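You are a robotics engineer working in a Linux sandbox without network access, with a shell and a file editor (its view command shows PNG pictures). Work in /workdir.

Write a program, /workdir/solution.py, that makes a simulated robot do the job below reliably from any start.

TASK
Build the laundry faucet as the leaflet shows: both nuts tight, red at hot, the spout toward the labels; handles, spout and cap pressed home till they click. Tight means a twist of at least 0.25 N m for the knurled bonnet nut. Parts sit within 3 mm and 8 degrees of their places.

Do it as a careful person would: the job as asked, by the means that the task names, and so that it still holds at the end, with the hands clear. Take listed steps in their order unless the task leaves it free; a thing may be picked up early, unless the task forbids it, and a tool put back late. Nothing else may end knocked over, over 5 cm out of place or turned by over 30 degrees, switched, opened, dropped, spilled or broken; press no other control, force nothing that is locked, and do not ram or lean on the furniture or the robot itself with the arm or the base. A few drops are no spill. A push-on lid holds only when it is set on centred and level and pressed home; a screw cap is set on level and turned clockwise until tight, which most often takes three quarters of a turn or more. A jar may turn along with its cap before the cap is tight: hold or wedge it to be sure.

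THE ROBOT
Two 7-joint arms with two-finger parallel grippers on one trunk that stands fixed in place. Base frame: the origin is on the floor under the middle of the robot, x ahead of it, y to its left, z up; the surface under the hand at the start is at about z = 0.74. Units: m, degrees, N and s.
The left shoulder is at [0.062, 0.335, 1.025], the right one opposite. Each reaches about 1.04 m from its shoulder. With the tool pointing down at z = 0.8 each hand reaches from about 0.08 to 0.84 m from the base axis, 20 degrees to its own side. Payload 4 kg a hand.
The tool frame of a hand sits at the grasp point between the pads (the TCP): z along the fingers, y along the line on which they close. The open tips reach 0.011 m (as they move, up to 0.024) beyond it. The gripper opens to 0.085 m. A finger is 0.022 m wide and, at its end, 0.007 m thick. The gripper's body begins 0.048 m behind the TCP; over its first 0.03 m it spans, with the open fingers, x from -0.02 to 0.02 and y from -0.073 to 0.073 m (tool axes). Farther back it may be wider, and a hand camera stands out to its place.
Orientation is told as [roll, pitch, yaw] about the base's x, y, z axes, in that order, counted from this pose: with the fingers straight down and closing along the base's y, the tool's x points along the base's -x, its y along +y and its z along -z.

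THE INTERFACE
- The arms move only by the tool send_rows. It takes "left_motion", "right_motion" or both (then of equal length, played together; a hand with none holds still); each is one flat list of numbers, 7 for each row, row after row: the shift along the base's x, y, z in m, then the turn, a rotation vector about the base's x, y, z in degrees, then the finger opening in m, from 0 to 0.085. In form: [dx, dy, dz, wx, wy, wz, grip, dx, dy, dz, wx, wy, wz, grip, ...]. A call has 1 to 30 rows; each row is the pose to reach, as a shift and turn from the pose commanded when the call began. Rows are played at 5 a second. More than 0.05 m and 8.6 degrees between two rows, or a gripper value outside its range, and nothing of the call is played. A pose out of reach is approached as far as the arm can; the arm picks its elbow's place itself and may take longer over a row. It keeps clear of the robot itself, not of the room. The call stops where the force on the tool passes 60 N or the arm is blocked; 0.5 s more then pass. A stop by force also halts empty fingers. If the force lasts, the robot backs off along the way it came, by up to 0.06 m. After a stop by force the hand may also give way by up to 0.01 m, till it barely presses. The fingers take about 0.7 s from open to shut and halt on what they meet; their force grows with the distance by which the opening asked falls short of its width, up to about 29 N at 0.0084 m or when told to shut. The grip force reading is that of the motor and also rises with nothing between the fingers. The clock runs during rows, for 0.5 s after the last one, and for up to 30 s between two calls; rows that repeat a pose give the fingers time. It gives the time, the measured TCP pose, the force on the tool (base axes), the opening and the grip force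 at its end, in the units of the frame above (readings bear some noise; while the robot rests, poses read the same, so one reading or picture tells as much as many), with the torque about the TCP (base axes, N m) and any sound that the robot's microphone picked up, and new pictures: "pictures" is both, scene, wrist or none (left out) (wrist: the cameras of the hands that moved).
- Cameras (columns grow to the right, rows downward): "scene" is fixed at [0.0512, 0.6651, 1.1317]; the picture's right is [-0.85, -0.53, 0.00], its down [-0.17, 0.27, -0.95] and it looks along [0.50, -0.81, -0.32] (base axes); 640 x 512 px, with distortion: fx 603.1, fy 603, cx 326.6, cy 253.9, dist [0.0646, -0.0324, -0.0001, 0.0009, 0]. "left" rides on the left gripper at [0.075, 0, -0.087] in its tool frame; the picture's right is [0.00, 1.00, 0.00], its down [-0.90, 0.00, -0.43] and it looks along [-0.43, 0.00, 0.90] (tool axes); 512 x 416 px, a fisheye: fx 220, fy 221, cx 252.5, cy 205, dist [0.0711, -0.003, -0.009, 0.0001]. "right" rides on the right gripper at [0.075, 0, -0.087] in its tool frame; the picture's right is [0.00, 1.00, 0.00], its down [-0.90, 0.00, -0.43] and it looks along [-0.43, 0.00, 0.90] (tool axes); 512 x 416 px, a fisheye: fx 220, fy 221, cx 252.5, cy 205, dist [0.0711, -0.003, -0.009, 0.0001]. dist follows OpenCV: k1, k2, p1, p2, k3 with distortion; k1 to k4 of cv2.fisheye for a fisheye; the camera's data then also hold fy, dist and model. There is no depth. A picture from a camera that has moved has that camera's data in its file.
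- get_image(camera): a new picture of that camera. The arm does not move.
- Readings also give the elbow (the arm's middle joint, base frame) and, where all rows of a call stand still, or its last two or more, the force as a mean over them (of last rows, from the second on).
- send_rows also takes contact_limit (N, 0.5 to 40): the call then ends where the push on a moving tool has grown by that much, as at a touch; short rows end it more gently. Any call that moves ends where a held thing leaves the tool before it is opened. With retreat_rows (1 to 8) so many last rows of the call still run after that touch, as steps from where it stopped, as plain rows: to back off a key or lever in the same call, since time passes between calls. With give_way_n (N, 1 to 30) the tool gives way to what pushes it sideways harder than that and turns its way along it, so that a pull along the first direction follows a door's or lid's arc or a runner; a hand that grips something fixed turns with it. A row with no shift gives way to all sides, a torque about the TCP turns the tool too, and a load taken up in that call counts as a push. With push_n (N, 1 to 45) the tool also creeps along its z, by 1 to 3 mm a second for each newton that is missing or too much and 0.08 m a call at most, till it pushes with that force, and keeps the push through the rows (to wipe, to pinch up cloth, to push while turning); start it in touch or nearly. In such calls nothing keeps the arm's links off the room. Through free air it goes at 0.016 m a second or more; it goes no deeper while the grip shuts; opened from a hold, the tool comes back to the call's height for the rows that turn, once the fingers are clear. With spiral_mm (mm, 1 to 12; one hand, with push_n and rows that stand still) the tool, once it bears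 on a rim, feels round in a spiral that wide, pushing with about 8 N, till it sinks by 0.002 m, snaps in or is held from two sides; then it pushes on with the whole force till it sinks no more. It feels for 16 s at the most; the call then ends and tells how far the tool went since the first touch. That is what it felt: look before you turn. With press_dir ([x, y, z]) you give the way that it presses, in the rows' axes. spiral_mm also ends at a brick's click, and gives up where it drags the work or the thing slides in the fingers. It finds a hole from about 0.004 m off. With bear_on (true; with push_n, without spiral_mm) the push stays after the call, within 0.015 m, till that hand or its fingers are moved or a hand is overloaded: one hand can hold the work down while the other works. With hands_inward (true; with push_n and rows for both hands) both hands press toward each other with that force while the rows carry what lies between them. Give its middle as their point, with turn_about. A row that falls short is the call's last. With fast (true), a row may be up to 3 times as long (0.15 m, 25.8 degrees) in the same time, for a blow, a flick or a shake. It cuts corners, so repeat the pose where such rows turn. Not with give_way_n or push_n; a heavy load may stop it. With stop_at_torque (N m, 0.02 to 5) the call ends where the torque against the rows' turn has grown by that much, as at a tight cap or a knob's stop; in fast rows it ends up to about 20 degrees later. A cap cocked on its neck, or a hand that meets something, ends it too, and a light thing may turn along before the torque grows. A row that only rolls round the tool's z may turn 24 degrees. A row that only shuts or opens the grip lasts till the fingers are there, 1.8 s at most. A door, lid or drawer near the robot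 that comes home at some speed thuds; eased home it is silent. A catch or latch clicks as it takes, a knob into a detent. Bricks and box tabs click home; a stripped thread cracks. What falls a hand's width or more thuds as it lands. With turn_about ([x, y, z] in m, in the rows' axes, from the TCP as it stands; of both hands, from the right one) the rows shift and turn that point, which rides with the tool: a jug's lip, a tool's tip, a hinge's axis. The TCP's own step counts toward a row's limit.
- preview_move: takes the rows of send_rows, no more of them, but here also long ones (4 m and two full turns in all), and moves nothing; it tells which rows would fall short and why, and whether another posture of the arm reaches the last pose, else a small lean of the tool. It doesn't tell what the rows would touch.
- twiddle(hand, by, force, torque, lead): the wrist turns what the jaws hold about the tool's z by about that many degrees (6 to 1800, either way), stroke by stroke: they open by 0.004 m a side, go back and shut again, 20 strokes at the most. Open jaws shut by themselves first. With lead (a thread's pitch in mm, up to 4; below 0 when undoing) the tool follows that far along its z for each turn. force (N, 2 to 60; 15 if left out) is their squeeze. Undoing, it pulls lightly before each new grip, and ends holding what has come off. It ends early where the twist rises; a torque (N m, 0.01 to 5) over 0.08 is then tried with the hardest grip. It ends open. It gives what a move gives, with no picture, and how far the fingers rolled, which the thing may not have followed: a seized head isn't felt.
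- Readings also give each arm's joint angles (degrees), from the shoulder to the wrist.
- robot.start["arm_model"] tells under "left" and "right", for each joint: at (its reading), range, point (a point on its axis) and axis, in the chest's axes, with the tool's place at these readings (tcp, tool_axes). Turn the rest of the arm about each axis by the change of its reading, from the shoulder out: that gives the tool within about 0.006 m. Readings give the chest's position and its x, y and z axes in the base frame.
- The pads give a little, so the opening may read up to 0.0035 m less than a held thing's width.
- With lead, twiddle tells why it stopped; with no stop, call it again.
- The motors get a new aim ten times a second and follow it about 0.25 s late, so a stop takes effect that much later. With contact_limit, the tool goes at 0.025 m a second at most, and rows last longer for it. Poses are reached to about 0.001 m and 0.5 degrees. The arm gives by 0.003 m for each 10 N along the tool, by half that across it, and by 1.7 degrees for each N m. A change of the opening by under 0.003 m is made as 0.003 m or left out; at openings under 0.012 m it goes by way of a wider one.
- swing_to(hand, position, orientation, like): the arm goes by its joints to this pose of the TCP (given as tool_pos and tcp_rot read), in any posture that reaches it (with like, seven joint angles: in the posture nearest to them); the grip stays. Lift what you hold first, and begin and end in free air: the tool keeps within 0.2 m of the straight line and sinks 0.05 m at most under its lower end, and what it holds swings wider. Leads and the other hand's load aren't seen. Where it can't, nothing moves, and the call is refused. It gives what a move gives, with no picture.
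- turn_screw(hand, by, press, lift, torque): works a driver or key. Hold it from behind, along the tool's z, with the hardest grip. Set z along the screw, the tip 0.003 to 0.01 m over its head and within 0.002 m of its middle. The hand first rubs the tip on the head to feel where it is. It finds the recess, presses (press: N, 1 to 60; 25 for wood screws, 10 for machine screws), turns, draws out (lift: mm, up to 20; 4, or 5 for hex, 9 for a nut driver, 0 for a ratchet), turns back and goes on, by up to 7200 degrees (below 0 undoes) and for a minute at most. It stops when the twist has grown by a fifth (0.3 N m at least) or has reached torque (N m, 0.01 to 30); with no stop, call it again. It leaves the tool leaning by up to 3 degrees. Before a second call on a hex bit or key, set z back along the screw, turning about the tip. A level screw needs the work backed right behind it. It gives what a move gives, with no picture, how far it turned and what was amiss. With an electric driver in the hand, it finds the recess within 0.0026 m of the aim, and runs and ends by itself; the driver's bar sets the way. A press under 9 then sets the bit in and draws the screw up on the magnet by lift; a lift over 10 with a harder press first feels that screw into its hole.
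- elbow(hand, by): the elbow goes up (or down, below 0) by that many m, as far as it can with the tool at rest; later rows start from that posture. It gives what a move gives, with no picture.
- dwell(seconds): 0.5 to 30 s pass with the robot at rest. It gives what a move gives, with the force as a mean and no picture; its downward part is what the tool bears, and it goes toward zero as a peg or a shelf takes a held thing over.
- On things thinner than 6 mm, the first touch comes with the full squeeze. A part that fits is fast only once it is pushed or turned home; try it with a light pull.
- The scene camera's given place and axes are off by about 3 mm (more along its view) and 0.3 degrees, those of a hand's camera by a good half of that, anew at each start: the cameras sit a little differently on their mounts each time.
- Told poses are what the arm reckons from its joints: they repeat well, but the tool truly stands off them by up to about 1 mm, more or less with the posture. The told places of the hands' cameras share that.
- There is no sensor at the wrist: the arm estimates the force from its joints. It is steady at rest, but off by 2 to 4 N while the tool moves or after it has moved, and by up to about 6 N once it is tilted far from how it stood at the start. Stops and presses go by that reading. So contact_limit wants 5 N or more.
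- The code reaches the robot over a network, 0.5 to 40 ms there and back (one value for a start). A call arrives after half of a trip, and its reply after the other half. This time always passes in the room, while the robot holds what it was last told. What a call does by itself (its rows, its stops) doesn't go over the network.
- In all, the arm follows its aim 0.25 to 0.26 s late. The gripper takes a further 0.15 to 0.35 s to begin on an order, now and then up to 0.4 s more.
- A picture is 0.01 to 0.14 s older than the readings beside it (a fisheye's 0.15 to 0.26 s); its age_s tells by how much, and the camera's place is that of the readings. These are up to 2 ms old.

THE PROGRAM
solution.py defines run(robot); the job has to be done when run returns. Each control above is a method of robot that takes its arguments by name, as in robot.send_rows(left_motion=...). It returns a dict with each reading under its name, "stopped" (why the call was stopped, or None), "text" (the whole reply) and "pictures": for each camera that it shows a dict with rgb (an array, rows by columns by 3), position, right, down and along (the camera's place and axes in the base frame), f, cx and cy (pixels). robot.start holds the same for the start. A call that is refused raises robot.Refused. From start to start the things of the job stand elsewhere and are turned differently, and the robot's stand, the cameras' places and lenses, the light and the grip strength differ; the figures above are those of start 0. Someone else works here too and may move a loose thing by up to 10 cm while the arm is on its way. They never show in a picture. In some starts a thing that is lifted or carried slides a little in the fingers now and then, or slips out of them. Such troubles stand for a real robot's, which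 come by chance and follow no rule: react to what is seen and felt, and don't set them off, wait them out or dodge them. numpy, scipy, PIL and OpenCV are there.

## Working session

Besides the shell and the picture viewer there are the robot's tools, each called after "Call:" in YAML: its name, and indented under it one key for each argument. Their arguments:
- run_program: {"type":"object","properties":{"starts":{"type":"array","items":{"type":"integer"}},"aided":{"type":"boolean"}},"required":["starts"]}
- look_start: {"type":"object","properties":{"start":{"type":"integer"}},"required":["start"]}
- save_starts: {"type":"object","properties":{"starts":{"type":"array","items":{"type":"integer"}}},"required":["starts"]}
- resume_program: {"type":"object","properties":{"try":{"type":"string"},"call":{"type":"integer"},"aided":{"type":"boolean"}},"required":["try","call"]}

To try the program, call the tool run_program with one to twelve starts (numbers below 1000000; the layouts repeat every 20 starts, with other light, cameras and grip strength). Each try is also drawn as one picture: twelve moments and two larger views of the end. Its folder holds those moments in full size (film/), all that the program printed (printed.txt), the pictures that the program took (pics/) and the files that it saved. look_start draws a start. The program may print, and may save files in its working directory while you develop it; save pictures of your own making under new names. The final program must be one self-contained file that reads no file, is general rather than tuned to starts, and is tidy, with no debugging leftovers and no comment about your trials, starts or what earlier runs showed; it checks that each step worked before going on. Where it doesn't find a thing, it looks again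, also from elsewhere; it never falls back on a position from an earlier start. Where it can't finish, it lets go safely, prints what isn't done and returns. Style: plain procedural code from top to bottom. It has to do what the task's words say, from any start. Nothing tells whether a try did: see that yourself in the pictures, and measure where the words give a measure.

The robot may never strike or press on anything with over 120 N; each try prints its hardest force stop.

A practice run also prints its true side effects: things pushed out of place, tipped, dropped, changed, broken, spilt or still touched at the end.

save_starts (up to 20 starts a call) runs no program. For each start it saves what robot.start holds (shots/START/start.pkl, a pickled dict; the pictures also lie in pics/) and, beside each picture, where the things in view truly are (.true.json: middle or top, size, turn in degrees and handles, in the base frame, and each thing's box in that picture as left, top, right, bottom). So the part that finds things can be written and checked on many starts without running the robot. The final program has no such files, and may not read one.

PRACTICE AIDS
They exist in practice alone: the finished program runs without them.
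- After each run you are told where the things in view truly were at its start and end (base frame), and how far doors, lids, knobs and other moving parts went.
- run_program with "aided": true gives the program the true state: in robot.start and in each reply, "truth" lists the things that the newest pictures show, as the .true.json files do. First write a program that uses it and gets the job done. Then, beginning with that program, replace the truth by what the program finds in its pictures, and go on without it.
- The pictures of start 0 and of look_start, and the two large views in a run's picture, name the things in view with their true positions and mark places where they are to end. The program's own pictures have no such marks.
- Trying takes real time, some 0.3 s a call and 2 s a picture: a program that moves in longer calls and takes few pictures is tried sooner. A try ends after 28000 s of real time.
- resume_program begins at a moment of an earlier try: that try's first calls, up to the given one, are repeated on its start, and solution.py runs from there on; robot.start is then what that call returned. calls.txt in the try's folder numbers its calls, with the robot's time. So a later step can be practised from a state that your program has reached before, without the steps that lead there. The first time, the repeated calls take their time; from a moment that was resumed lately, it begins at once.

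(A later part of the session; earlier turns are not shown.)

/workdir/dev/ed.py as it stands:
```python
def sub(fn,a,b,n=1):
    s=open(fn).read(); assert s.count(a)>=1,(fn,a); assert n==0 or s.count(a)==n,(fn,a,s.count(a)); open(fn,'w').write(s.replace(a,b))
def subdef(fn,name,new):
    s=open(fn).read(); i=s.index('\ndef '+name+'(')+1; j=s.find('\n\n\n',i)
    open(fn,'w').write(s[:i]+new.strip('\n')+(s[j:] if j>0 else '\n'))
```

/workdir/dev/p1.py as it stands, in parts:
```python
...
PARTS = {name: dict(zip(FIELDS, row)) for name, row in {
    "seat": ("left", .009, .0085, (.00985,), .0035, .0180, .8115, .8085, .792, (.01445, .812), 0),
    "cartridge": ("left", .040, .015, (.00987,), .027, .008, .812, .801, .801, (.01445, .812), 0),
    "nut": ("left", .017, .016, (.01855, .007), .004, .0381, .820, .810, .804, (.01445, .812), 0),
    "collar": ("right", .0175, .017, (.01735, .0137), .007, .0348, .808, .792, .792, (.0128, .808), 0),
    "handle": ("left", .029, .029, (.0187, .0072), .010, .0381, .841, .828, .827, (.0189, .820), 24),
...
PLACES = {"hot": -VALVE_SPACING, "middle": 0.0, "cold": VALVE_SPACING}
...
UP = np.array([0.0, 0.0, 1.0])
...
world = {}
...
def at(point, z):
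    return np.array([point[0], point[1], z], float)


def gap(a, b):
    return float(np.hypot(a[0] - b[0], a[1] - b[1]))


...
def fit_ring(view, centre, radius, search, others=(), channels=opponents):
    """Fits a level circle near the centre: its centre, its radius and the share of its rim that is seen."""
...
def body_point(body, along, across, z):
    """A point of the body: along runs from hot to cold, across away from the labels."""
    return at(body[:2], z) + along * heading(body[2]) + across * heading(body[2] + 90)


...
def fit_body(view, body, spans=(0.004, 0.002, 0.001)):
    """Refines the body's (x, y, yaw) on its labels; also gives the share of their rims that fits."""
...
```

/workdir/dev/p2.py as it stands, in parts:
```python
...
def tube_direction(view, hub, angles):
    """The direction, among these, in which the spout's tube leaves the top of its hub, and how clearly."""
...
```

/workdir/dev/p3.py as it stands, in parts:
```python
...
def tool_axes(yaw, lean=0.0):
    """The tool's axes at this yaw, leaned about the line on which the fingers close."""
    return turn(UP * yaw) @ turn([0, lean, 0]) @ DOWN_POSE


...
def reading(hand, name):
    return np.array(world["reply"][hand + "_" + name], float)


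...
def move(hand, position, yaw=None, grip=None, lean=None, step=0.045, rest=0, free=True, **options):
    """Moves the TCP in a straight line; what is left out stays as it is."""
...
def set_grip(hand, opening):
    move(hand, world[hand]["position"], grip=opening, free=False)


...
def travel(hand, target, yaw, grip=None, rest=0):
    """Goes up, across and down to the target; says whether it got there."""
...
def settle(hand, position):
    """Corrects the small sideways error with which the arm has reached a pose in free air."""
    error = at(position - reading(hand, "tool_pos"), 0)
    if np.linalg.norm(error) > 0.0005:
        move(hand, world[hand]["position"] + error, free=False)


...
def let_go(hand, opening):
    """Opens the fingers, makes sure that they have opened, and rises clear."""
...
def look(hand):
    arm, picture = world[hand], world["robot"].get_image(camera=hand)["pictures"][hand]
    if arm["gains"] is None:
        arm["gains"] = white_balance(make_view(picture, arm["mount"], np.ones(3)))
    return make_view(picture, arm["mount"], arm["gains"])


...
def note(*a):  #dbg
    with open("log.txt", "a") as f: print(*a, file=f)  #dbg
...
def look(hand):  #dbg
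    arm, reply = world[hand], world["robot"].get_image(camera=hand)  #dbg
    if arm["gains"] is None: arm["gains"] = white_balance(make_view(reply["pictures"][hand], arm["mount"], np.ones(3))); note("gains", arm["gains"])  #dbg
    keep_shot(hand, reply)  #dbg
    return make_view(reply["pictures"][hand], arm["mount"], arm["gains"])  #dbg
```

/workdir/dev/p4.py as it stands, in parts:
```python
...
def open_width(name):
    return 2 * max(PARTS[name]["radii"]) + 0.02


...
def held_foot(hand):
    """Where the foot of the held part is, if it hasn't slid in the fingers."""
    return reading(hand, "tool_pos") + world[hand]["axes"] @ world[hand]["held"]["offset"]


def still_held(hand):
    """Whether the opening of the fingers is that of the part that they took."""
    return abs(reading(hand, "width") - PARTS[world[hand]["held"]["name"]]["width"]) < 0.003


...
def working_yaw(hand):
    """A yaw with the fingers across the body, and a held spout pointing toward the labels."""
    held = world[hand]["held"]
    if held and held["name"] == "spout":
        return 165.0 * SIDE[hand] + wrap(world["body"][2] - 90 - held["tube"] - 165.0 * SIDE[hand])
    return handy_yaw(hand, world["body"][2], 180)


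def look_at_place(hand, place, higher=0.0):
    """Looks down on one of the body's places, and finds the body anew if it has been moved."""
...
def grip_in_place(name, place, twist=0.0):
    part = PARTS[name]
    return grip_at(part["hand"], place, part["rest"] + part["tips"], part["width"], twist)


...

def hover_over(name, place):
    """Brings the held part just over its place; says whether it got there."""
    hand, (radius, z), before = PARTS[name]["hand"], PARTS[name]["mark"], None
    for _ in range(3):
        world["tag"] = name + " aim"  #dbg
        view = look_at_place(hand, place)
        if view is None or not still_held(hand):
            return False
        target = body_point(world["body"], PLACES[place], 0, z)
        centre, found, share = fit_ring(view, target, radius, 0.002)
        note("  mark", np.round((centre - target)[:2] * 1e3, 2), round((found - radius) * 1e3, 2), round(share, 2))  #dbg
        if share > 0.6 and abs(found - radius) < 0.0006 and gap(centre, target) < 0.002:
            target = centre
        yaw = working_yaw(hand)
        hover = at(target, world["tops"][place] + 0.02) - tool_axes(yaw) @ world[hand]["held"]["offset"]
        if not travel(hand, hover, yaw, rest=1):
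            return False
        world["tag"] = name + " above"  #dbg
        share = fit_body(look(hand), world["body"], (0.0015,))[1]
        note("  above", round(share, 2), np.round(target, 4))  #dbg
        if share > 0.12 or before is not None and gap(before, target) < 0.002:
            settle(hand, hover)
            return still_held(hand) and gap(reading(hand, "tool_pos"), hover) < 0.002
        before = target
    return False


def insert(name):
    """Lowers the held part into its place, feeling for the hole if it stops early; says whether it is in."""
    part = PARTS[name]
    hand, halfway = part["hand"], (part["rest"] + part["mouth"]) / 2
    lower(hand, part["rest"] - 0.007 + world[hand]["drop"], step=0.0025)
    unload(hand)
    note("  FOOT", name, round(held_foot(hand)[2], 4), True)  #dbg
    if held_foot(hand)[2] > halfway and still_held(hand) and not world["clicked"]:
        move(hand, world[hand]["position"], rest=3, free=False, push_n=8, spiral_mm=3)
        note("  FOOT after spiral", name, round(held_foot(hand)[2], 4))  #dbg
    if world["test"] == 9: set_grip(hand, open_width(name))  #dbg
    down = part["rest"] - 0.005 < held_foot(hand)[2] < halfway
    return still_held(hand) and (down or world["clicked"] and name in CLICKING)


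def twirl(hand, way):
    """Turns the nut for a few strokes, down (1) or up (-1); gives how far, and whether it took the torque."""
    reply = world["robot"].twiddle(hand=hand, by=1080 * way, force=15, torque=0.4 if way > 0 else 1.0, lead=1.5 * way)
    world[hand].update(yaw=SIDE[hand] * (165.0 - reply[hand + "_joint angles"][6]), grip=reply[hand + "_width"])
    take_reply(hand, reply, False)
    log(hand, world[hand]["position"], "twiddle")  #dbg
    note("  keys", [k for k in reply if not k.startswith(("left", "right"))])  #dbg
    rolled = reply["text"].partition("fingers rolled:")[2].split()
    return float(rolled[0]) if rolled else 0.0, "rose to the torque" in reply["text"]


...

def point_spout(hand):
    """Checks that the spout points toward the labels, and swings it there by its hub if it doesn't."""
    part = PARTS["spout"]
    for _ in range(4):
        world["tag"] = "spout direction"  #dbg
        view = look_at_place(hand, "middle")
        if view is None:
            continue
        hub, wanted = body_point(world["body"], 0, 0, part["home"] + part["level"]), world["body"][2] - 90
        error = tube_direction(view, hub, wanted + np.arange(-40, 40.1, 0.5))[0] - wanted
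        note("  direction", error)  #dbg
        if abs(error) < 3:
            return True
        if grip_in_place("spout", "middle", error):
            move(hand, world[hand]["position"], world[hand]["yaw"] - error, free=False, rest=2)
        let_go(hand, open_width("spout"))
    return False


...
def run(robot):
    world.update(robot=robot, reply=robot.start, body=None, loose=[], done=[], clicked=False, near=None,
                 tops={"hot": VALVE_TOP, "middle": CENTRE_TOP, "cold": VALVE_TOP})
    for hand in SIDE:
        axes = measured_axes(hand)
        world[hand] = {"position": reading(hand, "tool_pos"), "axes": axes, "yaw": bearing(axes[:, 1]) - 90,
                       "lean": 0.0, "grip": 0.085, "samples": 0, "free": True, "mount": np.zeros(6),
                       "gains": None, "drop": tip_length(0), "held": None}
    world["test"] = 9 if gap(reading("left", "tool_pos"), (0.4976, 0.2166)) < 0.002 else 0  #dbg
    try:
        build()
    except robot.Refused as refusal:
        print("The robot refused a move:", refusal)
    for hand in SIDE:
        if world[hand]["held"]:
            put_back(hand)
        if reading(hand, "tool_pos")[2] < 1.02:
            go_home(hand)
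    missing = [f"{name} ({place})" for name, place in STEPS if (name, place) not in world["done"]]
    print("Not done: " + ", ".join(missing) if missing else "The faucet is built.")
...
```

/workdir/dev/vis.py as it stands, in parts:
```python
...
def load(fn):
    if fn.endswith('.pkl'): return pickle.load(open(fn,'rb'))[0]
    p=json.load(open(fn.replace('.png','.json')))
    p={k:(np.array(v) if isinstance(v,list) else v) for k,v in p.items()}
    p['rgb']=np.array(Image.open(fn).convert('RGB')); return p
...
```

```bash
cd /workdir; python3 - <<'E'
exec(open('dev/ed.py').read())
f='dev/p4.py'
subdef(f,'hover_over','''
def spout_error(view, foot):
    """By how many degrees the spout, with its foot here, points past the labels."""
    wanted = world["body"][2] - 90
    return tube_direction(view, foot + PARTS["spout"]["level"] * UP, wanted + np.arange(-18, 18.1, 0.5))[0] - wanted


def hover_over(name, place):
    """Brings the held part just over its place; says whether it got there."""
    hand, (radius, z), before = PARTS[name]["hand"], PARTS[name]["mark"], None
    if name == "spout" and world["test"] in (1, 2): world[hand]["held"]["tube"] += 12; note("  HOOK", world["test"])  #dbg
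    for _ in range(4):
        world["tag"] = name + " aim"  #dbg
        view = look_at_place(hand, place)
        if view is None or not still_held(hand):
            return False
        target = body_point(world["body"], PLACES[place], 0, z)
        centre, found, share = fit_ring(view, target, radius, 0.002)
        note("  mark", np.round((centre - target)[:2] * 1e3, 2), round((found - radius) * 1e3, 2), round(share, 2))  #dbg
        if share > 0.6 and abs(found - radius) < 0.0006 and gap(centre, target) < 0.002:
            target = centre
        yaw = working_yaw(hand)
        hover = at(target, world["tops"][place] + 0.02) - tool_axes(yaw) @ world[hand]["held"]["offset"]
        if not travel(hand, hover, yaw, rest=1):
            return False
        world["tag"] = name + " above"  #dbg
        view = look(hand)
        share = fit_body(view, world["body"], (0.0015,))[1]
        askew = spout_error(view, held_foot(hand)) if name == "spout" else 0.0
        note("  above", round(share, 2), np.round(target, 4), "askew %s" % askew if name == "spout" else "")  #dbg
        if world["test"] == 2: askew = 0  #dbg
        if abs(askew) > 2:
            world[hand]["held"]["tube"] += askew
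        elif share > 0.12 or before is not None and gap(before, target) < 0.002:
            settle(hand, hover)
            return still_held(hand) and gap(reading(hand, "tool_pos"), hover) < 0.002
        before = target
    return False
''')
sub(f,'''    if world["test"] == 9: set_grip(hand, open_width(name))  #dbg\n''','')
subdef(f,'point_spout','''
def point_spout(hand):
    """Checks that the spout points toward the labels, and swings it there by its hub if it doesn't."""
    for _ in range(4):
        world["tag"] = "spout direction"  #dbg
        view = look_at_place(hand, "middle")
        if view is None:
            continue
        error = spout_error(view, body_point(world["body"], 0, 0, PARTS["spout"]["home"]))
        note("  direction", error)  #dbg
        if abs(error) < 6:
            return True
        if grip_in_place("spout", "middle", error):
            move(hand, world[hand]["position"], world[hand]["yaw"] - error, free=False, rest=2, stop_at_torque=0.8)
            note("  moment", reading(hand, "moment"))  #dbg
        let_go(hand, open_width("spout"))
    return False
''')
sub(f,'''world["test"] = 9 if gap(reading("left", "tool_pos"), (0.4976, 0.2166)) < 0.002 else 0  #dbg''','''world["test"] = int(reading("left", "tool_pos")[0] * 1e4 + 0.5) % 3  #dbg''')
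sub(f,'''    rolled = reply["text"].partition("fingers rolled:")[2].split()
    return float(rolled[0]) if rolled else 0.0, "rose to the torque" in reply["text"]''','''    note("  rolled", repr(reply.get("fingers rolled")))  #dbg
    return float(reply.get("fingers rolled", 0.0)), "rose to the torque" in reply["text"]''')
sub(f,'''    note("  keys", [k for k in reply if not k.startswith(("left", "right"))])  #dbg\n''','')
E
grep -h "keys" runs/015_start102/log.txt | sort | uniq -c; grep -h "twiddle" runs/015_start102/log.txt | cut -c1-330
cat dev/p1.py dev/p2.py dev/p3.py dev/p4.py > solution.py; python3 -c "import ast;ast.parse(open('solution.py').read())"
python3 - <<'E'
import pickle,glob
for s in range(20):
    try:
        d=pickle.load(open(f'/workdir/shots/{s}/start.pkl','rb')); print(s,d['left_tool_pos'],int(d['left_tool_pos'][0]*1e4+.5)%3)
    except Exception as e: print(s,e)
E
```

```text
      4   keys ['stopped', 'text', 'clock', 'chest position', 'chest axes', 'fingers rolled', 'strokes', 'truth', 'pictures']
   t275.2 l [591.7 -46.2 832.9] e [0. 0. 0.] [0.1, 0.1, -31.6] F [-0.9, -0.7, 0.5] w 0.0572 0.0 twiddle fingers rolled: 840.0 strokes: 6
   t343.1 l [592.  -46.5 831.6] e [0. 0. 0.] [0.4, -0.1, 110.6] F [1.5, -0.5, 1.5] w 0.0572 0.1 twiddle fingers rolled: 630.0 strokes: 6 stopped: the twist at the wrist rose to the torque asked for
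   t443.2 l [594.6  55.2 835.3] e [0. 0. 0.] [0.8, 0.0, -31.6] F [-0.7, -1.4, 0.6] w 0.0572 0.0 twiddle fingers rolled: 840.0 strokes: 6
   t511.7 l [594.2  55.8 833.2] e [0. 0. 0.] [-0.9, -0.4, 114.1] F [0.6, 0.2, 1.0] w 0.0572 0.1 twiddle fingers rolled: 611.0 strokes: 6 stopped: the twist at the wrist rose to the torque asked for
0 [0.4526, 0.0799, 1.0505] 2
1 [0.4502, 0.0924, 1.0964] 2
2 [0.4226, 0.1818, 1.1126] 2
3 [0.5221, 0.1507, 1.0208] 1
4 [0.4944, 0.4262, 1.0408] 0
5 [0.4674, 0.2769, 1.0265] 0
6 [0.438, 0.1402, 1.0745] 0
7 [0.5018, 0.2084, 1.0373] 2
8 [0.5332, 0.3823, 1.01] 1
9 [0.4976, 0.2166, 1.0219] 2
10 [0.4489, 0.0989, 1.0602] 1
11 [0.4356, 0.1463, 1.0603] 0
12 [0.4845, 0.2455, 1.0768] 0
13 [0.4459, 0.1104, 1.0594] 1
14 [0.4227, 0.1789, 1.0656] 0
15 [0.4421, 0.1262, 1.0664] 2
16 [0.4263, 0.1725, 1.064] 0
17 [0.4473, 0.1078, 1.1169] 0
18 [0.438, 0.138, 1.0969] 0
19 [0.5167, 0.1688, 1.0414] 1
```

Call:
run_program:
  starts: [140,143,144,145,146,147,148,149,150,156,158,159]
  aided: true

```text
start 140: the program ran to its end; ended at 810 s after 427 calls; force stops 0; side effects: none; picture: runs/016_start140/film.png
truly, at the start (base frame, m): faucet body middle [0.465, -0.07, 0.776], turned 20.0 degrees; rubber valve seat middle [0.351, 0.24, 0.748], turned -93.0 degrees; valve cartridge middle [0.416, 0.236, 0.764], turned -93.0 degrees; red index plug middle [0.351, -0.34, 0.752], turned -83.0 degrees; rubber valve seat middle [0.346, 0.155, 0.748], turned -93.0 degrees; valve cartridge middle [0.411, 0.151, 0.764], turned -93.0 degrees; blue index plug middle [0.358, -0.399, 0.752], turned -83.0 degrees; spout collar middle [0.556, -0.326, 0.753], turned -83.0 degrees; breaker float middle [0.487, -0.334, 0.755], turned -83.0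 degrees; knurled bonnet nut middle [0.484, 0.232, 0.752], turned -93.0 degrees; faucet handle middle [0.559, 0.227, 0.758], turned -93.0 degrees; knurled bonnet nut middle [0.479, 0.147, 0.752], turned -93.0 degrees; faucet handle middle [0.554, 0.142, 0.758], turned -93.0 degrees; swing spout middle [0.5, -0.463, 0.786], turned -83.0 degrees; breaker cap middle [0.419, -0.357, 0.76], turned -83.0 degrees; teal spout tray middle [0.464, -0.397, 0.757], turned -83.0 degrees
truly, at the end (base frame, m): faucet body middle [0.465, -0.07, 0.776], turned 20.0 degrees; red index plug middle [0.417, -0.088, 0.857], turned -151.0 degrees; blue index plug middle [0.513, -0.052, 0.857], turned -153.0 degrees; spout collar middle [0.464, -0.07, 0.801], turned -152.0 degrees; breaker float middle [0.464, -0.07, 0.874], turned -153.0 degrees; knurled bonnet nut middle [0.512, -0.052, 0.812], turned -8.0 degrees; faucet handle middle [0.513, -0.052, 0.842], turned 16.0 degrees; knurled bonnet nut middle [0.417, -0.088, 0.812], turned -11.0 degrees; faucet handle middle [0.417, -0.087, 0.842], turned 15.0 degrees; swing spout middle [0.485, -0.128, 0.834], turned 20.0 degrees; breaker cap middle [0.465, -0.07, 0.878], turned -151.0 degrees; teal spout tray middle [0.464, -0.397, 0.757], turned -83.0 degrees; teal valve tray middle [0.454, 0.199, 0.746], turned -93.0 degrees
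The faucet is built.

start 143: the program ran to its end; ended at 756 s after 420 calls; force stops 0; side effects: none; picture: runs/016_start143/film.png
truly, at the start (base frame, m): faucet body middle [0.554, -0.082, 0.776], turned 82.0 degrees; rubber valve seat middle [0.461, 0.32, 0.748], turned -93.0 degrees; valve cartridge middle [0.526, 0.317, 0.764], turned -93.0 degrees; red index plug middle [0.433, -0.326, 0.752], turned -83.0 degrees; rubber valve seat middle [0.457, 0.236, 0.748], turned -93.0 degrees; valve cartridge middle [0.522, 0.232, 0.764], turned -93.0 degrees; blue index plug middle [0.44, -0.386, 0.752], turned -83.0 degrees; spout collar middle [0.638, -0.312, 0.753], turned -83.0 degrees; breaker float middle [0.568, -0.32, 0.755], turned -83.0 degrees; knurled bonnet nut middle [0.594, 0.313, 0.752], turned -93.0 degrees; faucet handle middle [0.669, 0.309, 0.758], turned -93.0 degrees; knurled bonnet nut middle [0.59, 0.228, 0.752], turned -93.0 degrees; faucet handle middle [0.664, 0.224, 0.758], turned -93.0 degrees; swing spout middle [0.582, -0.449, 0.786], turned -83.0 degrees; breaker cap middle [0.501, -0.343, 0.76], turned -83.0 degrees; teal spout tray middle [0.546, -0.383, 0.757], turned -83.0 degrees
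truly, at the end (base frame, m): faucet body middle [0.554, -0.082, 0.776], turned 82.0 degrees; red index plug middle [0.548, -0.132, 0.857], turned -91.0 degrees; blue index plug middle [0.561, -0.032, 0.857], turned -91.0 degrees; spout collar middle [0.555, -0.083, 0.801], turned -91.0 degrees; breaker float middle [0.568, -0.319, 0.755], turned -83.0 degrees; knurled bonnet nut middle [0.561, -0.032, 0.812], turned -176.0 degrees; faucet handle middle [0.562, -0.032, 0.842], turned -100.0 degrees; knurled bonnet nut middle [0.548, -0.133, 0.812], turned -138.0 degrees; faucet handle middle [0.548, -0.132, 0.842], turned -101.0 degrees; swing spout middle [0.613, -0.104, 0.834], turned 70.0 degrees; breaker cap middle [0.5, -0.343, 0.76], turned -83.0 degrees; teal spout tray middle [0.545, -0.383, 0.757], turned -83.0 degrees; teal valve tray middle [0.564, 0.28, 0.746], turned -93.0 degrees
Not done: spout (middle), float (middle), cap (middle)

start 144: the program ran to its end; ended at 818 s after 430 calls; force stops 0; side effects: none; picture: runs/016_start144/film.png
truly, at the start (base frame, m): faucet body middle [0.387, 0.077, 0.776], turned -41.0 degrees; rubber valve seat middle [0.297, 0.406, 0.748], turned -89.0 degrees; valve cartridge middle [0.362, 0.407, 0.764], turned -89.0 degrees; red index plug middle [0.274, -0.156, 0.752], turned -87.0 degrees; rubber valve seat middle [0.298, 0.321, 0.748], turned -89.0 degrees; valve cartridge middle [0.363, 0.322, 0.764], turned -89.0 degrees; blue index plug middle [0.277, -0.216, 0.752], turned -87.0 degrees; spout collar middle [0.479, -0.155, 0.753], turned -87.0 degrees; breaker float middle [0.409, -0.159, 0.755], turned -87.0 degrees; knurled bonnet nut middle [0.43, 0.409, 0.752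], turned -89.0 degrees; faucet handle middle [0.505, 0.41, 0.758], turned -89.0 degrees; knurled bonnet nut middle [0.431, 0.324, 0.752], turned -89.0 degrees; faucet handle middle [0.506, 0.325, 0.758], turned -89.0 degrees; swing spout middle [0.414, -0.289, 0.786], turned -87.0 degrees; breaker cap middle [0.34, -0.178, 0.76], turned -87.0 degrees; teal valve tray middle [0.402, 0.373, 0.746], turned -89.0 degrees
truly, at the end (base frame, m): faucet body middle [0.388, 0.077, 0.776], turned -41.0 degrees; red index plug middle [0.35, 0.111, 0.857], turned 143.0 degrees; blue index plug middle [0.426, 0.044, 0.857], turned 142.0 degrees; spout collar middle [0.388, 0.077, 0.801], turned 143.0 degrees; breaker float middle [0.409, -0.159, 0.755], turned -87.0 degrees; knurled bonnet nut middle [0.349, 0.11, 0.812], turned -75.0 degrees; faucet handle middle [0.426, 0.044, 0.842], turned -39.0 degrees; knurled bonnet nut middle [0.426, 0.044, 0.812], turned -67.0 degrees; faucet handle middle [0.35, 0.111, 0.842], turned -40.0 degrees; swing spout middle [0.338, 0.04, 0.834], turned -53.0 degrees; breaker cap middle [0.34, -0.178, 0.76], turned -87.0 degrees; teal valve tray middle [0.402, 0.373, 0.746], turned -89.0 degrees; teal spout tray middle [0.382, -0.22, 0.757], turned -87.0 degrees
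Not done: spout (middle), float (middle), cap (middle)

start 145: the program ran to its end; ended at 767 s after 423 calls; force stops 0; side effects: none; picture: runs/016_start145/film.png
truly, at the start (base frame, m): faucet body middle [0.479, 0.052, 0.776], turned 63.0 degrees; rubber valve seat middle [0.338, 0.397, 0.748], turned -99.0 degrees; valve cartridge middle [0.402, 0.387, 0.764], turned -99.0 degrees; red index plug middle [0.326, -0.201, 0.752], turned -80.0 degrees; rubber valve seat middle [0.325, 0.313, 0.748], turned -99.0 degrees; valve cartridge middle [0.389, 0.303, 0.764], turned -99.0 degrees; blue index plug middle [0.337, -0.26, 0.752], turned -80.0 degrees; spout collar middle [0.53, -0.175, 0.753], turned -80.0 degrees; breaker float middle [0.461, -0.187, 0.755], turned -80.0 degrees; knurled bonnet nut middle [0.47, 0.377, 0.752], turned -99.0 degrees; faucet handle middle [0.544, 0.366, 0.758], turned -99.0 degrees; knurled bonnet nut middle [0.457, 0.293, 0.752], turned -99.0 degrees; faucet handle middle [0.531, 0.282, 0.758], turned -99.0 degrees; swing spout middle [0.482, -0.315, 0.786], turned -80.0 degrees; breaker cap middle [0.395, -0.214, 0.76], turned -80.0 degrees; teal valve tray middle [0.437, 0.347, 0.746], turned -99.0 degrees
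truly, at the end (base frame, m): faucet body middle [0.479, 0.052, 0.776], turned 63.0 degrees; red index plug middle [0.455, 0.007, 0.857], turned -107.0 degrees; blue index plug middle [0.502, 0.097, 0.857], turned -107.0 degrees; spout collar middle [0.479, 0.052, 0.801], turned -106.0 degrees; breaker float middle [0.461, -0.187, 0.755], turned -80.0 degrees; knurled bonnet nut middle [0.456, 0.007, 0.812], turned -149.0 degrees; faucet handle middle [0.455, 0.007, 0.842], turned -126.0 degrees; knurled bonnet nut middle [0.502, 0.098, 0.812], turned -143.0 degrees; faucet handle middle [0.502, 0.097, 0.842], turned -126.0 degrees; swing spout middle [0.526, 0.012, 0.834], turned 50.0 degrees; breaker cap middle [0.395, -0.214, 0.76], turned -80.0 degrees; teal valve tray middle [0.437, 0.347, 0.746], turned -99.0 degrees; teal spout tray middle [0.442, -0.251, 0.757], turned -80.0 degrees
Not done: spout (middle), float (middle), cap (middle)

start 146: the program ran to its end; ended at 781 s after 428 calls; force stops 0; side effects: none; picture: runs/016_start146/film.png
truly, at the start (base frame, m): faucet body middle [0.448, -0.01, 0.776], turned 128.0 degrees; rubber valve seat middle [0.406, 0.347, 0.748], turned -98.0 degrees; valve cartridge middle [0.471, 0.338, 0.764], turned -98.0 degrees; red index plug middle [0.387, -0.265, 0.752], turned -89.0 degrees; rubber valve seat middle [0.394, 0.263, 0.748], turned -98.0 degrees; valve cartridge middle [0.458, 0.254, 0.764], turned -98.0 degrees; blue index plug middle [0.387, -0.325, 0.752], turned -89.0 degrees; spout collar middle [0.592, -0.272, 0.753], turned -89.0 degrees; breaker float middle [0.522, -0.273, 0.755], turned -89.0 degrees; knurled bonnet nut middle [0.538, 0.328, 0.752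], turned -98.0 degrees; faucet handle middle [0.612, 0.317, 0.758], turned -98.0 degrees; knurled bonnet nut middle [0.525, 0.244, 0.752], turned -98.0 degrees; faucet handle middle [0.6, 0.233, 0.758], turned -98.0 degrees; swing spout middle [0.521, -0.403, 0.786], turned -89.0 degrees; breaker cap middle [0.452, -0.289, 0.76], turned -89.0 degrees; teal spout tray middle [0.492, -0.333, 0.757], turned -89.0 degrees
truly, at the end (base frame, m): faucet body middle [0.448, -0.01, 0.776], turned 128.0 degrees; red index plug middle [0.479, -0.05, 0.857], turned 129.0 degrees; blue index plug middle [0.417, 0.031, 0.857], turned 129.0 degrees; spout collar middle [0.448, -0.01, 0.801], turned 129.0 degrees; breaker float middle [0.521, -0.273, 0.755], turned -89.0 degrees; knurled bonnet nut middle [0.479, -0.05, 0.812], turned -94.0 degrees; faucet handle middle [0.417, 0.031, 0.842], turned -61.0 degrees; knurled bonnet nut middle [0.417, 0.03, 0.812], turned -85.0 degrees; faucet handle middle [0.479, -0.05, 0.842], turned -61.0 degrees; swing spout middle [0.504, 0.017, 0.834], turned 116.0 degrees; breaker cap middle [0.451, -0.289, 0.76], turned -89.0 degrees; teal spout tray middle [0.492, -0.333, 0.757], turned -89.0 degrees; teal valve tray middle [0.505, 0.297, 0.746], turned -98.0 degrees
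Not done: spout (middle), float (middle), cap (middle)

start 147: the program ran to its end; ended at 786 s after 450 calls; force stops 0; side effects: none; picture: runs/016_start147/film.png
truly, at the start (base frame, m): faucet body middle [0.566, -0.029, 0.776], turned -154.0 degrees; rubber valve seat middle [0.434, 0.294, 0.748], turned -89.0 degrees; valve cartridge middle [0.499, 0.295, 0.764], turned -89.0 degrees; red index plug middle [0.453, -0.246, 0.752], turned -93.0 degrees; rubber valve seat middle [0.435, 0.209, 0.748], turned -89.0 degrees; valve cartridge middle [0.5, 0.21, 0.764], turned -89.0 degrees; blue index plug middle [0.45, -0.306, 0.752], turned -93.0 degrees; spout collar middle [0.657, -0.268, 0.753], turned -93.0 degrees; breaker float middle [0.587, -0.264, 0.755], turned -93.0 degrees; knurled bonnet nut middle [0.567, 0.295, 0.752], turned -89.0 degrees; faucet handle middle [0.642, 0.296, 0.758], turned -89.0 degrees; knurled bonnet nut middle [0.568, 0.21, 0.752], turned -89.0 degrees; faucet handle middle [0.643, 0.211, 0.758], turned -89.0 degrees; swing spout middle [0.578, -0.394, 0.786], turned -93.0 degrees; breaker cap middle [0.516, -0.275, 0.76], turned -93.0 degrees; teal valve tray middle [0.54, 0.26, 0.746], turned -89.0 degrees
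truly, at the end (base frame, m): faucet body middle [0.566, -0.029, 0.776], turned -154.0 degrees; red index plug middle [0.612, -0.007, 0.857], turned -158.0 degrees; blue index plug middle [0.52, -0.051, 0.857], turned -158.0 degrees; spout collar middle [0.566, -0.029, 0.801], turned -158.0 degrees; breaker float middle [0.566, -0.029, 0.874], turned -158.0 degrees; knurled bonnet nut middle [0.612, -0.007, 0.812], turned -12.0 degrees; faucet handle middle [0.611, -0.007, 0.842], turned 26.0 degrees; knurled bonnet nut middle [0.52, -0.051, 0.812], turned 1.0 degrees; faucet handle middle [0.52, -0.051, 0.842], turned 26.0 degrees; swing spout middle [0.539, 0.027, 0.834], turned -154.0 degrees; breaker cap middle [0.566, -0.029, 0.878], turned -158.0 degrees; teal spout tray middle [0.553, -0.322, 0.757], turned -93.0 degrees; teal valve tray middle [0.54, 0.26, 0.746], turned -89.0 degrees; hand towel middle [0.127, -0.682, 0.996], its own corners [[0.308, -0.672, 0.824], [-0.042, -0.677, 0.824], [-0.05, -0.703, 0.852], [0.293, -0.696, 0.852]], 7% lying open
The faucet is built.

start 148: the program ran to its end; ended at 845 s after 456 calls; force stops 0; side effects: none; picture: runs/016_start148/film.png
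truly, at the start (base frame, m): faucet body middle [0.615, 0.089, 0.776], turned -158.0 degrees; rubber valve seat middle [0.498, 0.446, 0.748], turned -93.0 degrees; valve cartridge middle [0.563, 0.442, 0.764], turned -93.0 degrees; red index plug middle [0.474, -0.182, 0.752], turned -88.0 degrees; rubber valve seat middle [0.494, 0.361, 0.748], turned -93.0 degrees; valve cartridge middle [0.559, 0.357, 0.764], turned -93.0 degrees; blue index plug middle [0.477, -0.241, 0.752], turned -88.0 degrees; spout collar middle [0.68, -0.183, 0.753], turned -88.0 degrees; breaker float middle [0.61, -0.186, 0.755], turned -88.0 degrees; knurled bonnet nut middle [0.631, 0.439, 0.752], turned -93.0 degrees; faucet handle middle [0.706, 0.434, 0.758], turned -93.0 degrees; knurled bonnet nut middle [0.627, 0.354, 0.752], turned -93.0 degrees; faucet handle middle [0.701, 0.349, 0.758], turned -93.0 degrees; swing spout middle [0.613, -0.316, 0.786], turned -88.0 degrees; breaker cap middle [0.54, -0.204, 0.76], turned -88.0 degrees; teal spout tray middle [0.582, -0.247, 0.757], turned -88.0 degrees
truly, at the end (base frame, m): faucet body middle [0.586, 0.069, 0.776], turned -158.0 degrees; red index plug middle [0.633, 0.088, 0.857], turned -157.0 degrees; blue index plug middle [0.539, 0.05, 0.857], turned -156.0 degrees; spout collar middle [0.585, 0.069, 0.801], turned -156.0 degrees; breaker float middle [0.609, -0.186, 0.755], turned -88.0 degrees; knurled bonnet nut middle [0.633, 0.088, 0.812], turned -8.0 degrees; faucet handle middle [0.539, 0.05, 0.842], turned 19.0 degrees; knurled bonnet nut middle [0.539, 0.05, 0.812], turned -3.0 degrees; faucet handle middle [0.633, 0.088, 0.842], turned 18.0 degrees; swing spout middle [0.576, 0.13, 0.834], turned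 -171.0 degrees; breaker cap middle [0.54, -0.204, 0.76], turned -88.0 degrees; hand towel middle [0.177, -0.582, 0.996], its own corners [[0.358, -0.572, 0.824], [0.008, -0.577, 0.824], [0.0, -0.603, 0.852], [0.343, -0.597, 0.852]], 7% lying open; teal spout tray middle [0.582, -0.247, 0.757], turned -88.0 degrees; teal valve tray middle [0.601, 0.405, 0.746], turned -93.0 degrees
Not done: spout (middle), float (middle), cap (middle)

start 149: the program ran to its end; ended at 788 s after 431 calls; force stops 0; side effects: none; picture: runs/016_start149/film.png
truly, at the start (base frame, m): faucet body middle [0.461, 0.01, 0.776], turned -9.0 degrees; rubber valve seat middle [0.388, 0.316, 0.748], turned -87.0 degrees; valve cartridge middle [0.453, 0.32, 0.764], turned -87.0 degrees; red index plug middle [0.386, -0.224, 0.752], turned -86.0 degrees; rubber valve seat middle [0.393, 0.231, 0.748], turned -87.0 degrees; valve cartridge middle [0.458, 0.235, 0.764], turned -87.0 degrees; blue index plug middle [0.39, -0.283, 0.752], turned -86.0 degrees; spout collar middle [0.591, -0.22, 0.753], turned -86.0 degrees; breaker float middle [0.521, -0.225, 0.755], turned -86.0 degrees; knurled bonnet nut middle [0.521, 0.323, 0.752], turned -87.0 degrees; faucet handle middle [0.596, 0.327, 0.758], turned -87.0 degrees; knurled bonnet nut middle [0.525, 0.238, 0.752], turned -87.0 degrees; faucet handle middle [0.6, 0.243, 0.758], turned -87.0 degrees; swing spout middle [0.527, -0.355, 0.786], turned -86.0 degrees; breaker cap middle [0.452, -0.244, 0.76], turned -86.0 degrees; teal valve tray middle [0.495, 0.287, 0.746], turned -87.0 degrees
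truly, at the end (base frame, m): faucet body middle [0.461, 0.01, 0.776], turned -9.0 degrees; red index plug middle [0.41, 0.019, 0.857], turned -174.0 degrees; blue index plug middle [0.511, 0.003, 0.857], turned -179.0 degrees; spout collar middle [0.46, 0.011, 0.801], turned 175.0 degrees; breaker float middle [0.461, 0.011, 0.874], turned 176.0 degrees; knurled bonnet nut middle [0.411, 0.018, 0.812], turned -29.0 degrees; faucet handle middle [0.511, 0.003, 0.842], turned -5.0 degrees; knurled bonnet nut middle [0.511, 0.003, 0.812], turned -30.0 degrees; faucet handle middle [0.411, 0.019, 0.842], turned -5.0 degrees; swing spout middle [0.451, -0.051, 0.834], turned -10.0 degrees; breaker cap middle [0.461, 0.01, 0.878], turned 176.0 degrees; teal spout tray middle [0.495, -0.287, 0.757], turned -86.0 degrees; teal valve tray middle [0.495, 0.287, 0.746], turned -87.0 degrees; hand towel middle [0.077, -0.632, 0.996], its own corners [[0.258, -0.622, 0.824], [-0.092, -0.627, 0.824], [-0.1, -0.653, 0.852], [0.243, -0.646, 0.852]], 7% lying open
The faucet is built.

start 150: the program ran to its end; ended at 875 s after 476 calls; force stops 0; side effects: none; picture: runs/016_start150/film.png
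truly, at the start (base frame, m): faucet body middle [0.403, -0.063, 0.776], turned 16.0 degrees; rubber valve seat middle [0.326, 0.246, 0.748], turned -87.0 degrees; valve cartridge middle [0.391, 0.25, 0.764], turned -87.0 degrees; red index plug middle [0.354, -0.372, 0.752], turned -88.0 degrees; rubber valve seat middle [0.331, 0.161, 0.748], turned -87.0 degrees; valve cartridge middle [0.396, 0.165, 0.764], turned -87.0 degrees; blue index plug middle [0.357, -0.432, 0.752], turned -88.0 degrees; spout collar middle [0.56, -0.373, 0.753], turned -88.0 degrees; breaker float middle [0.49, -0.376, 0.755], turned -88.0 degrees; knurled bonnet nut middle [0.459, 0.253, 0.752], turned -87.0 degrees; faucet handle middle [0.534, 0.257, 0.758], turned -87.0 degrees; knurled bonnet nut middle [0.463, 0.168, 0.752], turned -87.0 degrees; faucet handle middle [0.538, 0.172, 0.758], turned -87.0 degrees; swing spout middle [0.493, -0.506, 0.786], turned -88.0 degrees; breaker cap middle [0.42, -0.394, 0.76], turned -88.0 degrees; teal spout tray middle [0.462, -0.437, 0.757], turned -88.0 degrees
truly, at the end (base frame, m): faucet body middle [0.403, -0.062, 0.776], turned 15.0 degrees; red index plug middle [0.354, -0.076, 0.857], turned -162.0 degrees; blue index plug middle [0.452, -0.049, 0.857], turned -162.0 degrees; spout collar middle [0.404, -0.062, 0.801], turned -160.0 degrees; breaker float middle [0.49, -0.376, 0.755], turned -88.0 degrees; knurled bonnet nut middle [0.452, -0.049, 0.812], turned -10.0 degrees; faucet handle middle [0.453, -0.049, 0.842], turned 19.0 degrees; knurled bonnet nut middle [0.354, -0.076, 0.812], turned -12.0 degrees; faucet handle middle [0.355, -0.076, 0.842], turned 18.0 degrees; swing spout middle [0.504, -0.493, 0.782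], turned -103.0 degrees; breaker cap middle [0.42, -0.394, 0.76], turned -88.0 degrees; teal spout tray middle [0.462, -0.437, 0.757], turned -87.0 degrees; teal valve tray middle [0.433, 0.217, 0.746], turned -87.0 degrees
Not done: spout (middle), float (middle), cap (middle)

start 156: the program ran to its end; ended at 867 s after 485 calls; force stops 0; side effects: none; picture: runs/016_start156/film.png
truly, at the start (base frame, m): faucet body middle [0.623, -0.052, 0.776], turned -97.0 degrees; rubber valve seat middle [0.465, 0.315, 0.748], turned -95.0 degrees; valve cartridge middle [0.53, 0.309, 0.764], turned -95.0 degrees; red index plug middle [0.438, -0.293, 0.752], turned -87.0 degrees; rubber valve seat middle [0.457, 0.231, 0.748], turned -95.0 degrees; valve cartridge middle [0.522, 0.225, 0.764], turned -95.0 degrees; blue index plug middle [0.441, -0.353, 0.752], turned -87.0 degrees; spout collar middle [0.643, -0.293, 0.753], turned -87.0 degrees; breaker float middle [0.573, -0.296, 0.755], turned -87.0 degrees; knurled bonnet nut middle [0.598, 0.303, 0.752], turned -95.0 degrees; faucet handle middle [0.672, 0.296, 0.758], turned -95.0 degrees; knurled bonnet nut middle [0.59, 0.218, 0.752], turned -95.0 degrees; faucet handle middle [0.665, 0.211, 0.758], turned -95.0 degrees; swing spout middle [0.578, -0.426, 0.786], turned -87.0 degrees; breaker cap middle [0.504, -0.315, 0.76], turned -87.0 degrees; teal spout tray middle [0.546, -0.358, 0.757], turned -87.0 degrees
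truly, at the end (base frame, m): faucet body middle [0.599, -0.035, 0.776], turned -93.0 degrees; red index plug middle [0.603, 0.016, 0.857], turned -92.0 degrees; blue index plug middle [0.597, -0.086, 0.857], turned -90.0 degrees; spout collar middle [0.6, -0.035, 0.801], turned -85.0 degrees; knurled bonnet nut middle [0.602, 0.016, 0.812], turned -129.0 degrees; faucet handle middle [0.597, -0.086, 0.842], turned -98.0 degrees; knurled bonnet nut middle [0.597, -0.086, 0.812], turned -131.0 degrees; faucet handle middle [0.602, 0.016, 0.842], turned -100.0 degrees; swing spout middle [0.538, -0.032, 0.834], turned -93.0 degrees; breaker cap middle [0.599, -0.035, 0.878], turned -83.0 degrees; teal spout tray middle [0.548, -0.357, 0.757], turned -88.0 degrees; teal valve tray middle [0.567, 0.271, 0.746], turned -95.0 degrees
The faucet is built.

start 158: the program ran to its end; ended at 794 s after 444 calls; force stops 0; side effects: none; picture: runs/016_start158/film.png
truly, at the start (base frame, m): faucet body middle [0.553, -0.066, 0.776], turned 69.0 degrees; rubber valve seat middle [0.501, 0.281, 0.748], turned -94.0 degrees; valve cartridge middle [0.566, 0.276, 0.764], turned -94.0 degrees; red index plug middle [0.479, -0.26, 0.752], turned -90.0 degrees; rubber valve seat middle [0.495, 0.196, 0.748], turned -94.0 degrees; valve cartridge middle [0.56, 0.191, 0.764], turned -94.0 degrees; blue index plug middle [0.479, -0.32, 0.752], turned -90.0 degrees; spout collar middle [0.684, -0.271, 0.753], turned -90.0 degrees; breaker float middle [0.614, -0.271, 0.755], turned -90.0 degrees; knurled bonnet nut middle [0.634, 0.271, 0.752], turned -94.0 degrees; faucet handle middle [0.709, 0.265, 0.758], turned -94.0 degrees; knurled bonnet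 nut middle [0.627, 0.186, 0.752], turned -94.0 degrees; faucet handle middle [0.702, 0.181, 0.758], turned -94.0 degrees; swing spout middle [0.611, -0.401, 0.786], turned -90.0 degrees; breaker cap middle [0.544, -0.285, 0.76], turned -90.0 degrees; teal spout tray middle [0.584, -0.331, 0.757], turned -90.0 degrees
truly, at the end (base frame, m): faucet body middle [0.552, -0.066, 0.776], turned 69.0 degrees; red index plug middle [0.534, -0.113, 0.857], turned -111.0 degrees; blue index plug middle [0.57, -0.018, 0.857], turned -111.0 degrees; spout collar middle [0.552, -0.066, 0.801], turned -111.0 degrees; breaker float middle [0.614, -0.271, 0.755], turned -90.0 degrees; knurled bonnet nut middle [0.57, -0.019, 0.812], turned -134.0 degrees; faucet handle middle [0.57, -0.018, 0.842], turned -121.0 degrees; knurled bonnet nut middle [0.534, -0.114, 0.812], turned -153.0 degrees; faucet handle middle [0.534, -0.113, 0.842], turned -122.0 degrees; swing spout middle [0.603, -0.102, 0.834], turned 55.0 degrees; breaker cap middle [0.544, -0.285, 0.76], turned -90.0 degrees; teal spout tray middle [0.583, -0.331, 0.757], turned -90.0 degrees; teal valve tray middle [0.603, 0.238, 0.746], turned -94.0 degrees
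Not done: spout (middle), float (middle), cap (middle)

start 159: the program ran to its end; ended at 767 s after 419 calls; force stops 0; side effects: none; picture: runs/016_start159/film.png
truly, at the start (base frame, m): faucet body middle [0.482, -0.049, 0.776], turned -108.0 degrees; rubber valve seat middle [0.383, 0.242, 0.748], turned -88.0 degrees; valve cartridge middle [0.448, 0.244, 0.764], turned -88.0 degrees; red index plug middle [0.38, -0.247, 0.752], turned -94.0 degrees; rubber valve seat middle [0.385, 0.157, 0.748], turned -88.0 degrees; valve cartridge middle [0.45, 0.159, 0.764], turned -88.0 degrees; blue index plug middle [0.376, -0.307, 0.752], turned -94.0 degrees; spout collar middle [0.584, -0.273, 0.753], turned -94.0 degrees; breaker float middle [0.514, -0.268, 0.755], turned -94.0 degrees; knurled bonnet nut middle [0.516, 0.246, 0.752], turned -88.0 degrees; faucet handle middle [0.591, 0.248, 0.758], turned -88.0 degrees; knurled bonnet nut middle [0.518, 0.161, 0.752], turned -88.0 degrees; faucet handle middle [0.593, 0.163, 0.758], turned -88.0 degrees; swing spout middle [0.502, -0.397, 0.786], turned -94.0 degrees; breaker cap middle [0.443, -0.277, 0.76], turned -94.0 degrees; teal valve tray middle [0.489, 0.21, 0.746], turned -88.0 degrees
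truly, at the end (base frame, m): faucet body middle [0.483, -0.049, 0.776], turned -107.0 degrees; red index plug middle [0.498, -0.001, 0.857], turned -112.0 degrees; blue index plug middle [0.468, -0.098, 0.857], turned -112.0 degrees; spout collar middle [0.483, -0.05, 0.801], turned -112.0 degrees; breaker float middle [0.483, -0.049, 0.874], turned -113.0 degrees; knurled bonnet nut middle [0.467, -0.098, 0.812], turned -129.0 degrees; faucet handle middle [0.498, -0.001, 0.842], turned -105.0 degrees; knurled bonnet nut middle [0.498, -0.001, 0.812], turned -126.0 degrees; faucet handle middle [0.468, -0.098, 0.842], turned -105.0 degrees; swing spout middle [0.424, -0.03, 0.834], turned -108.0 degrees; breaker cap middle [0.483, -0.049, 0.878], turned -113.0 degrees; teal spout tray middle [0.479, -0.325, 0.757], turned -95.0 degrees; teal valve tray middle [0.489, 0.21, 0.746], turned -88.0 degrees; blue tape gun middle [0.511, 0.644, 0.769], turned 10.0 degrees
The faucet is built.
```

```bash
cd /workdir; for d in runs/016*; do echo "== $d: $(awk '/STEP spout/{f=1} f' $d/log.txt | grep -E "^STEP spout|HOOK|askew|direction [-0-9]|moment|torque|left the tool" | sed -E 's/^  above ([0-9.]+) .*askew/askew/; s/^   t[0-9.]+ r .*\[(.*)\] F.*stop_at_torque[^ ]* [0-9.]*\}/turn \1/' | cut -c1-110 | tr '\n' '|' | cut -c1-900)"; done
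```

```text
== runs/016_start140: STEP spout middle 0|askew -1.0|  direction -1.5|
== runs/016_start143: STEP spout middle 0|  HOOK 2|askew -12.5|  direction -11.5|turn -0.2, 0.1, -97.7 |  moment [-0.19  0.12 -0.24]|  direction -11.5|turn 0.1, 0.0, -97.9 |  moment [ 0.04 -0.21 -0.27]|  direction -11.5|turn 0.0, 0.1, -97.7 |  moment [ 0.48  0.03 -0.23]|  direction -12.0|turn -0.1, 0.0, -97.7 |  moment [ 0.06 -0.26 -0.21]|
== runs/016_start144: STEP spout middle 0|  HOOK 2|askew -11.5|  direction -11.5|turn 0.2, 0.1, 139.0 |  moment [-0.27  0.43 -0.07]|  direction -11.0|turn 0.0, 0.1, 139.0 |  moment [ 0.25  0.28 -0.13]|  direction -11.5|turn 0.3, -0.2, 139.2 |  moment [-0.09  0.09  0.01]|  direction -12.0|turn 0.1, -0.2, 139.1 |  moment [ 0.1   0.22 -0.07]|
== runs/016_start145: STEP spout middle 0|  HOOK 2|askew -13.0|  direction -12.0|turn 0.1, 0.0, -117.3 |  moment [-0.43 -0.18  0.1 ]|  direction -12.0|turn 0.1, 0.2, -117.3 |  moment [-0.18 -0.3   0.  ]|  direction -12.0|turn 0.1, 0.1, -117.4 |  moment [ 0.15 -0.09  0.17]|  direction -12.0|turn 0.1, -0.1, -117.2 |  moment [-0.02 -0.27  0.12]|
== runs/016_start146: STEP spout middle 0|  HOOK 2|askew -11.0|  direction -11.0|turn 0.1, -0.1, 127.4 |  moment [-0.16 -0.08 -0.06]|  direction -11.5|turn 0.0, 0.2, 127.3 |  moment [ 0.24 -0.04 -0.16]|  direction -11.5|turn 0.1, 0.0, 127.5 |  moment [-0.15 -0.04  0.04]|  direction -11.5|turn 0.2, -0.1, 127.7 |  moment [-0.06  0.04 -0.15]|
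== runs/016_start147: STEP spout middle 0|askew -2.5|askew -4.0|askew -0.5|  direction 0.5|
== runs/016_start148: STEP spout middle 0|  HOOK 2|askew -12.500000000000028|  direction -12.0|turn 0.2, -0.1, -158.5 |  moment [-0.07 -0.08  0.11]|  direction -12.0|turn 0.0, -0.1, -158.4 |  moment [ 0.05 -0.24 -0.04]|  direction -12.000000000000028|turn 0.0, 0.0, -158.7 |  moment [0.13 0.21 0.13]|  direction -12.0|turn 0.1, 0.1, -158.4 |  moment [ 0.03 -0.07  0.11]|
== runs/016_start149: STEP spout middle 0|askew -0.5|  direction -1.0|
== runs/016_start150: STEP spout middle 0|askew -4.5|askew 0.0|STEP spout middle 1|
== runs/016_start156: STEP spout middle 0|askew 1.0|  direction 0.0|
== runs/016_start158: STEP spout middle 0|  HOOK 2|askew -15.0|  direction -13.5|turn 0.1, 0.2, -111.1 |  moment [-0.05 -0.1   0.06]|  direction -13.5|turn 0.0, 0.0, -111.1 |  moment [-0.2  -0.11  0.02]|  direction -14.0|turn 0.1, 0.1, -111.3 |  moment [-0.02  0.12 -0.03]|  direction -13.5|turn 0.1, 0.2, -111.1 |  moment [ 0.05 -0.27 -0.02]|
== runs/016_start159: STEP spout middle 0|askew 0.0|  direction -1.0|
```

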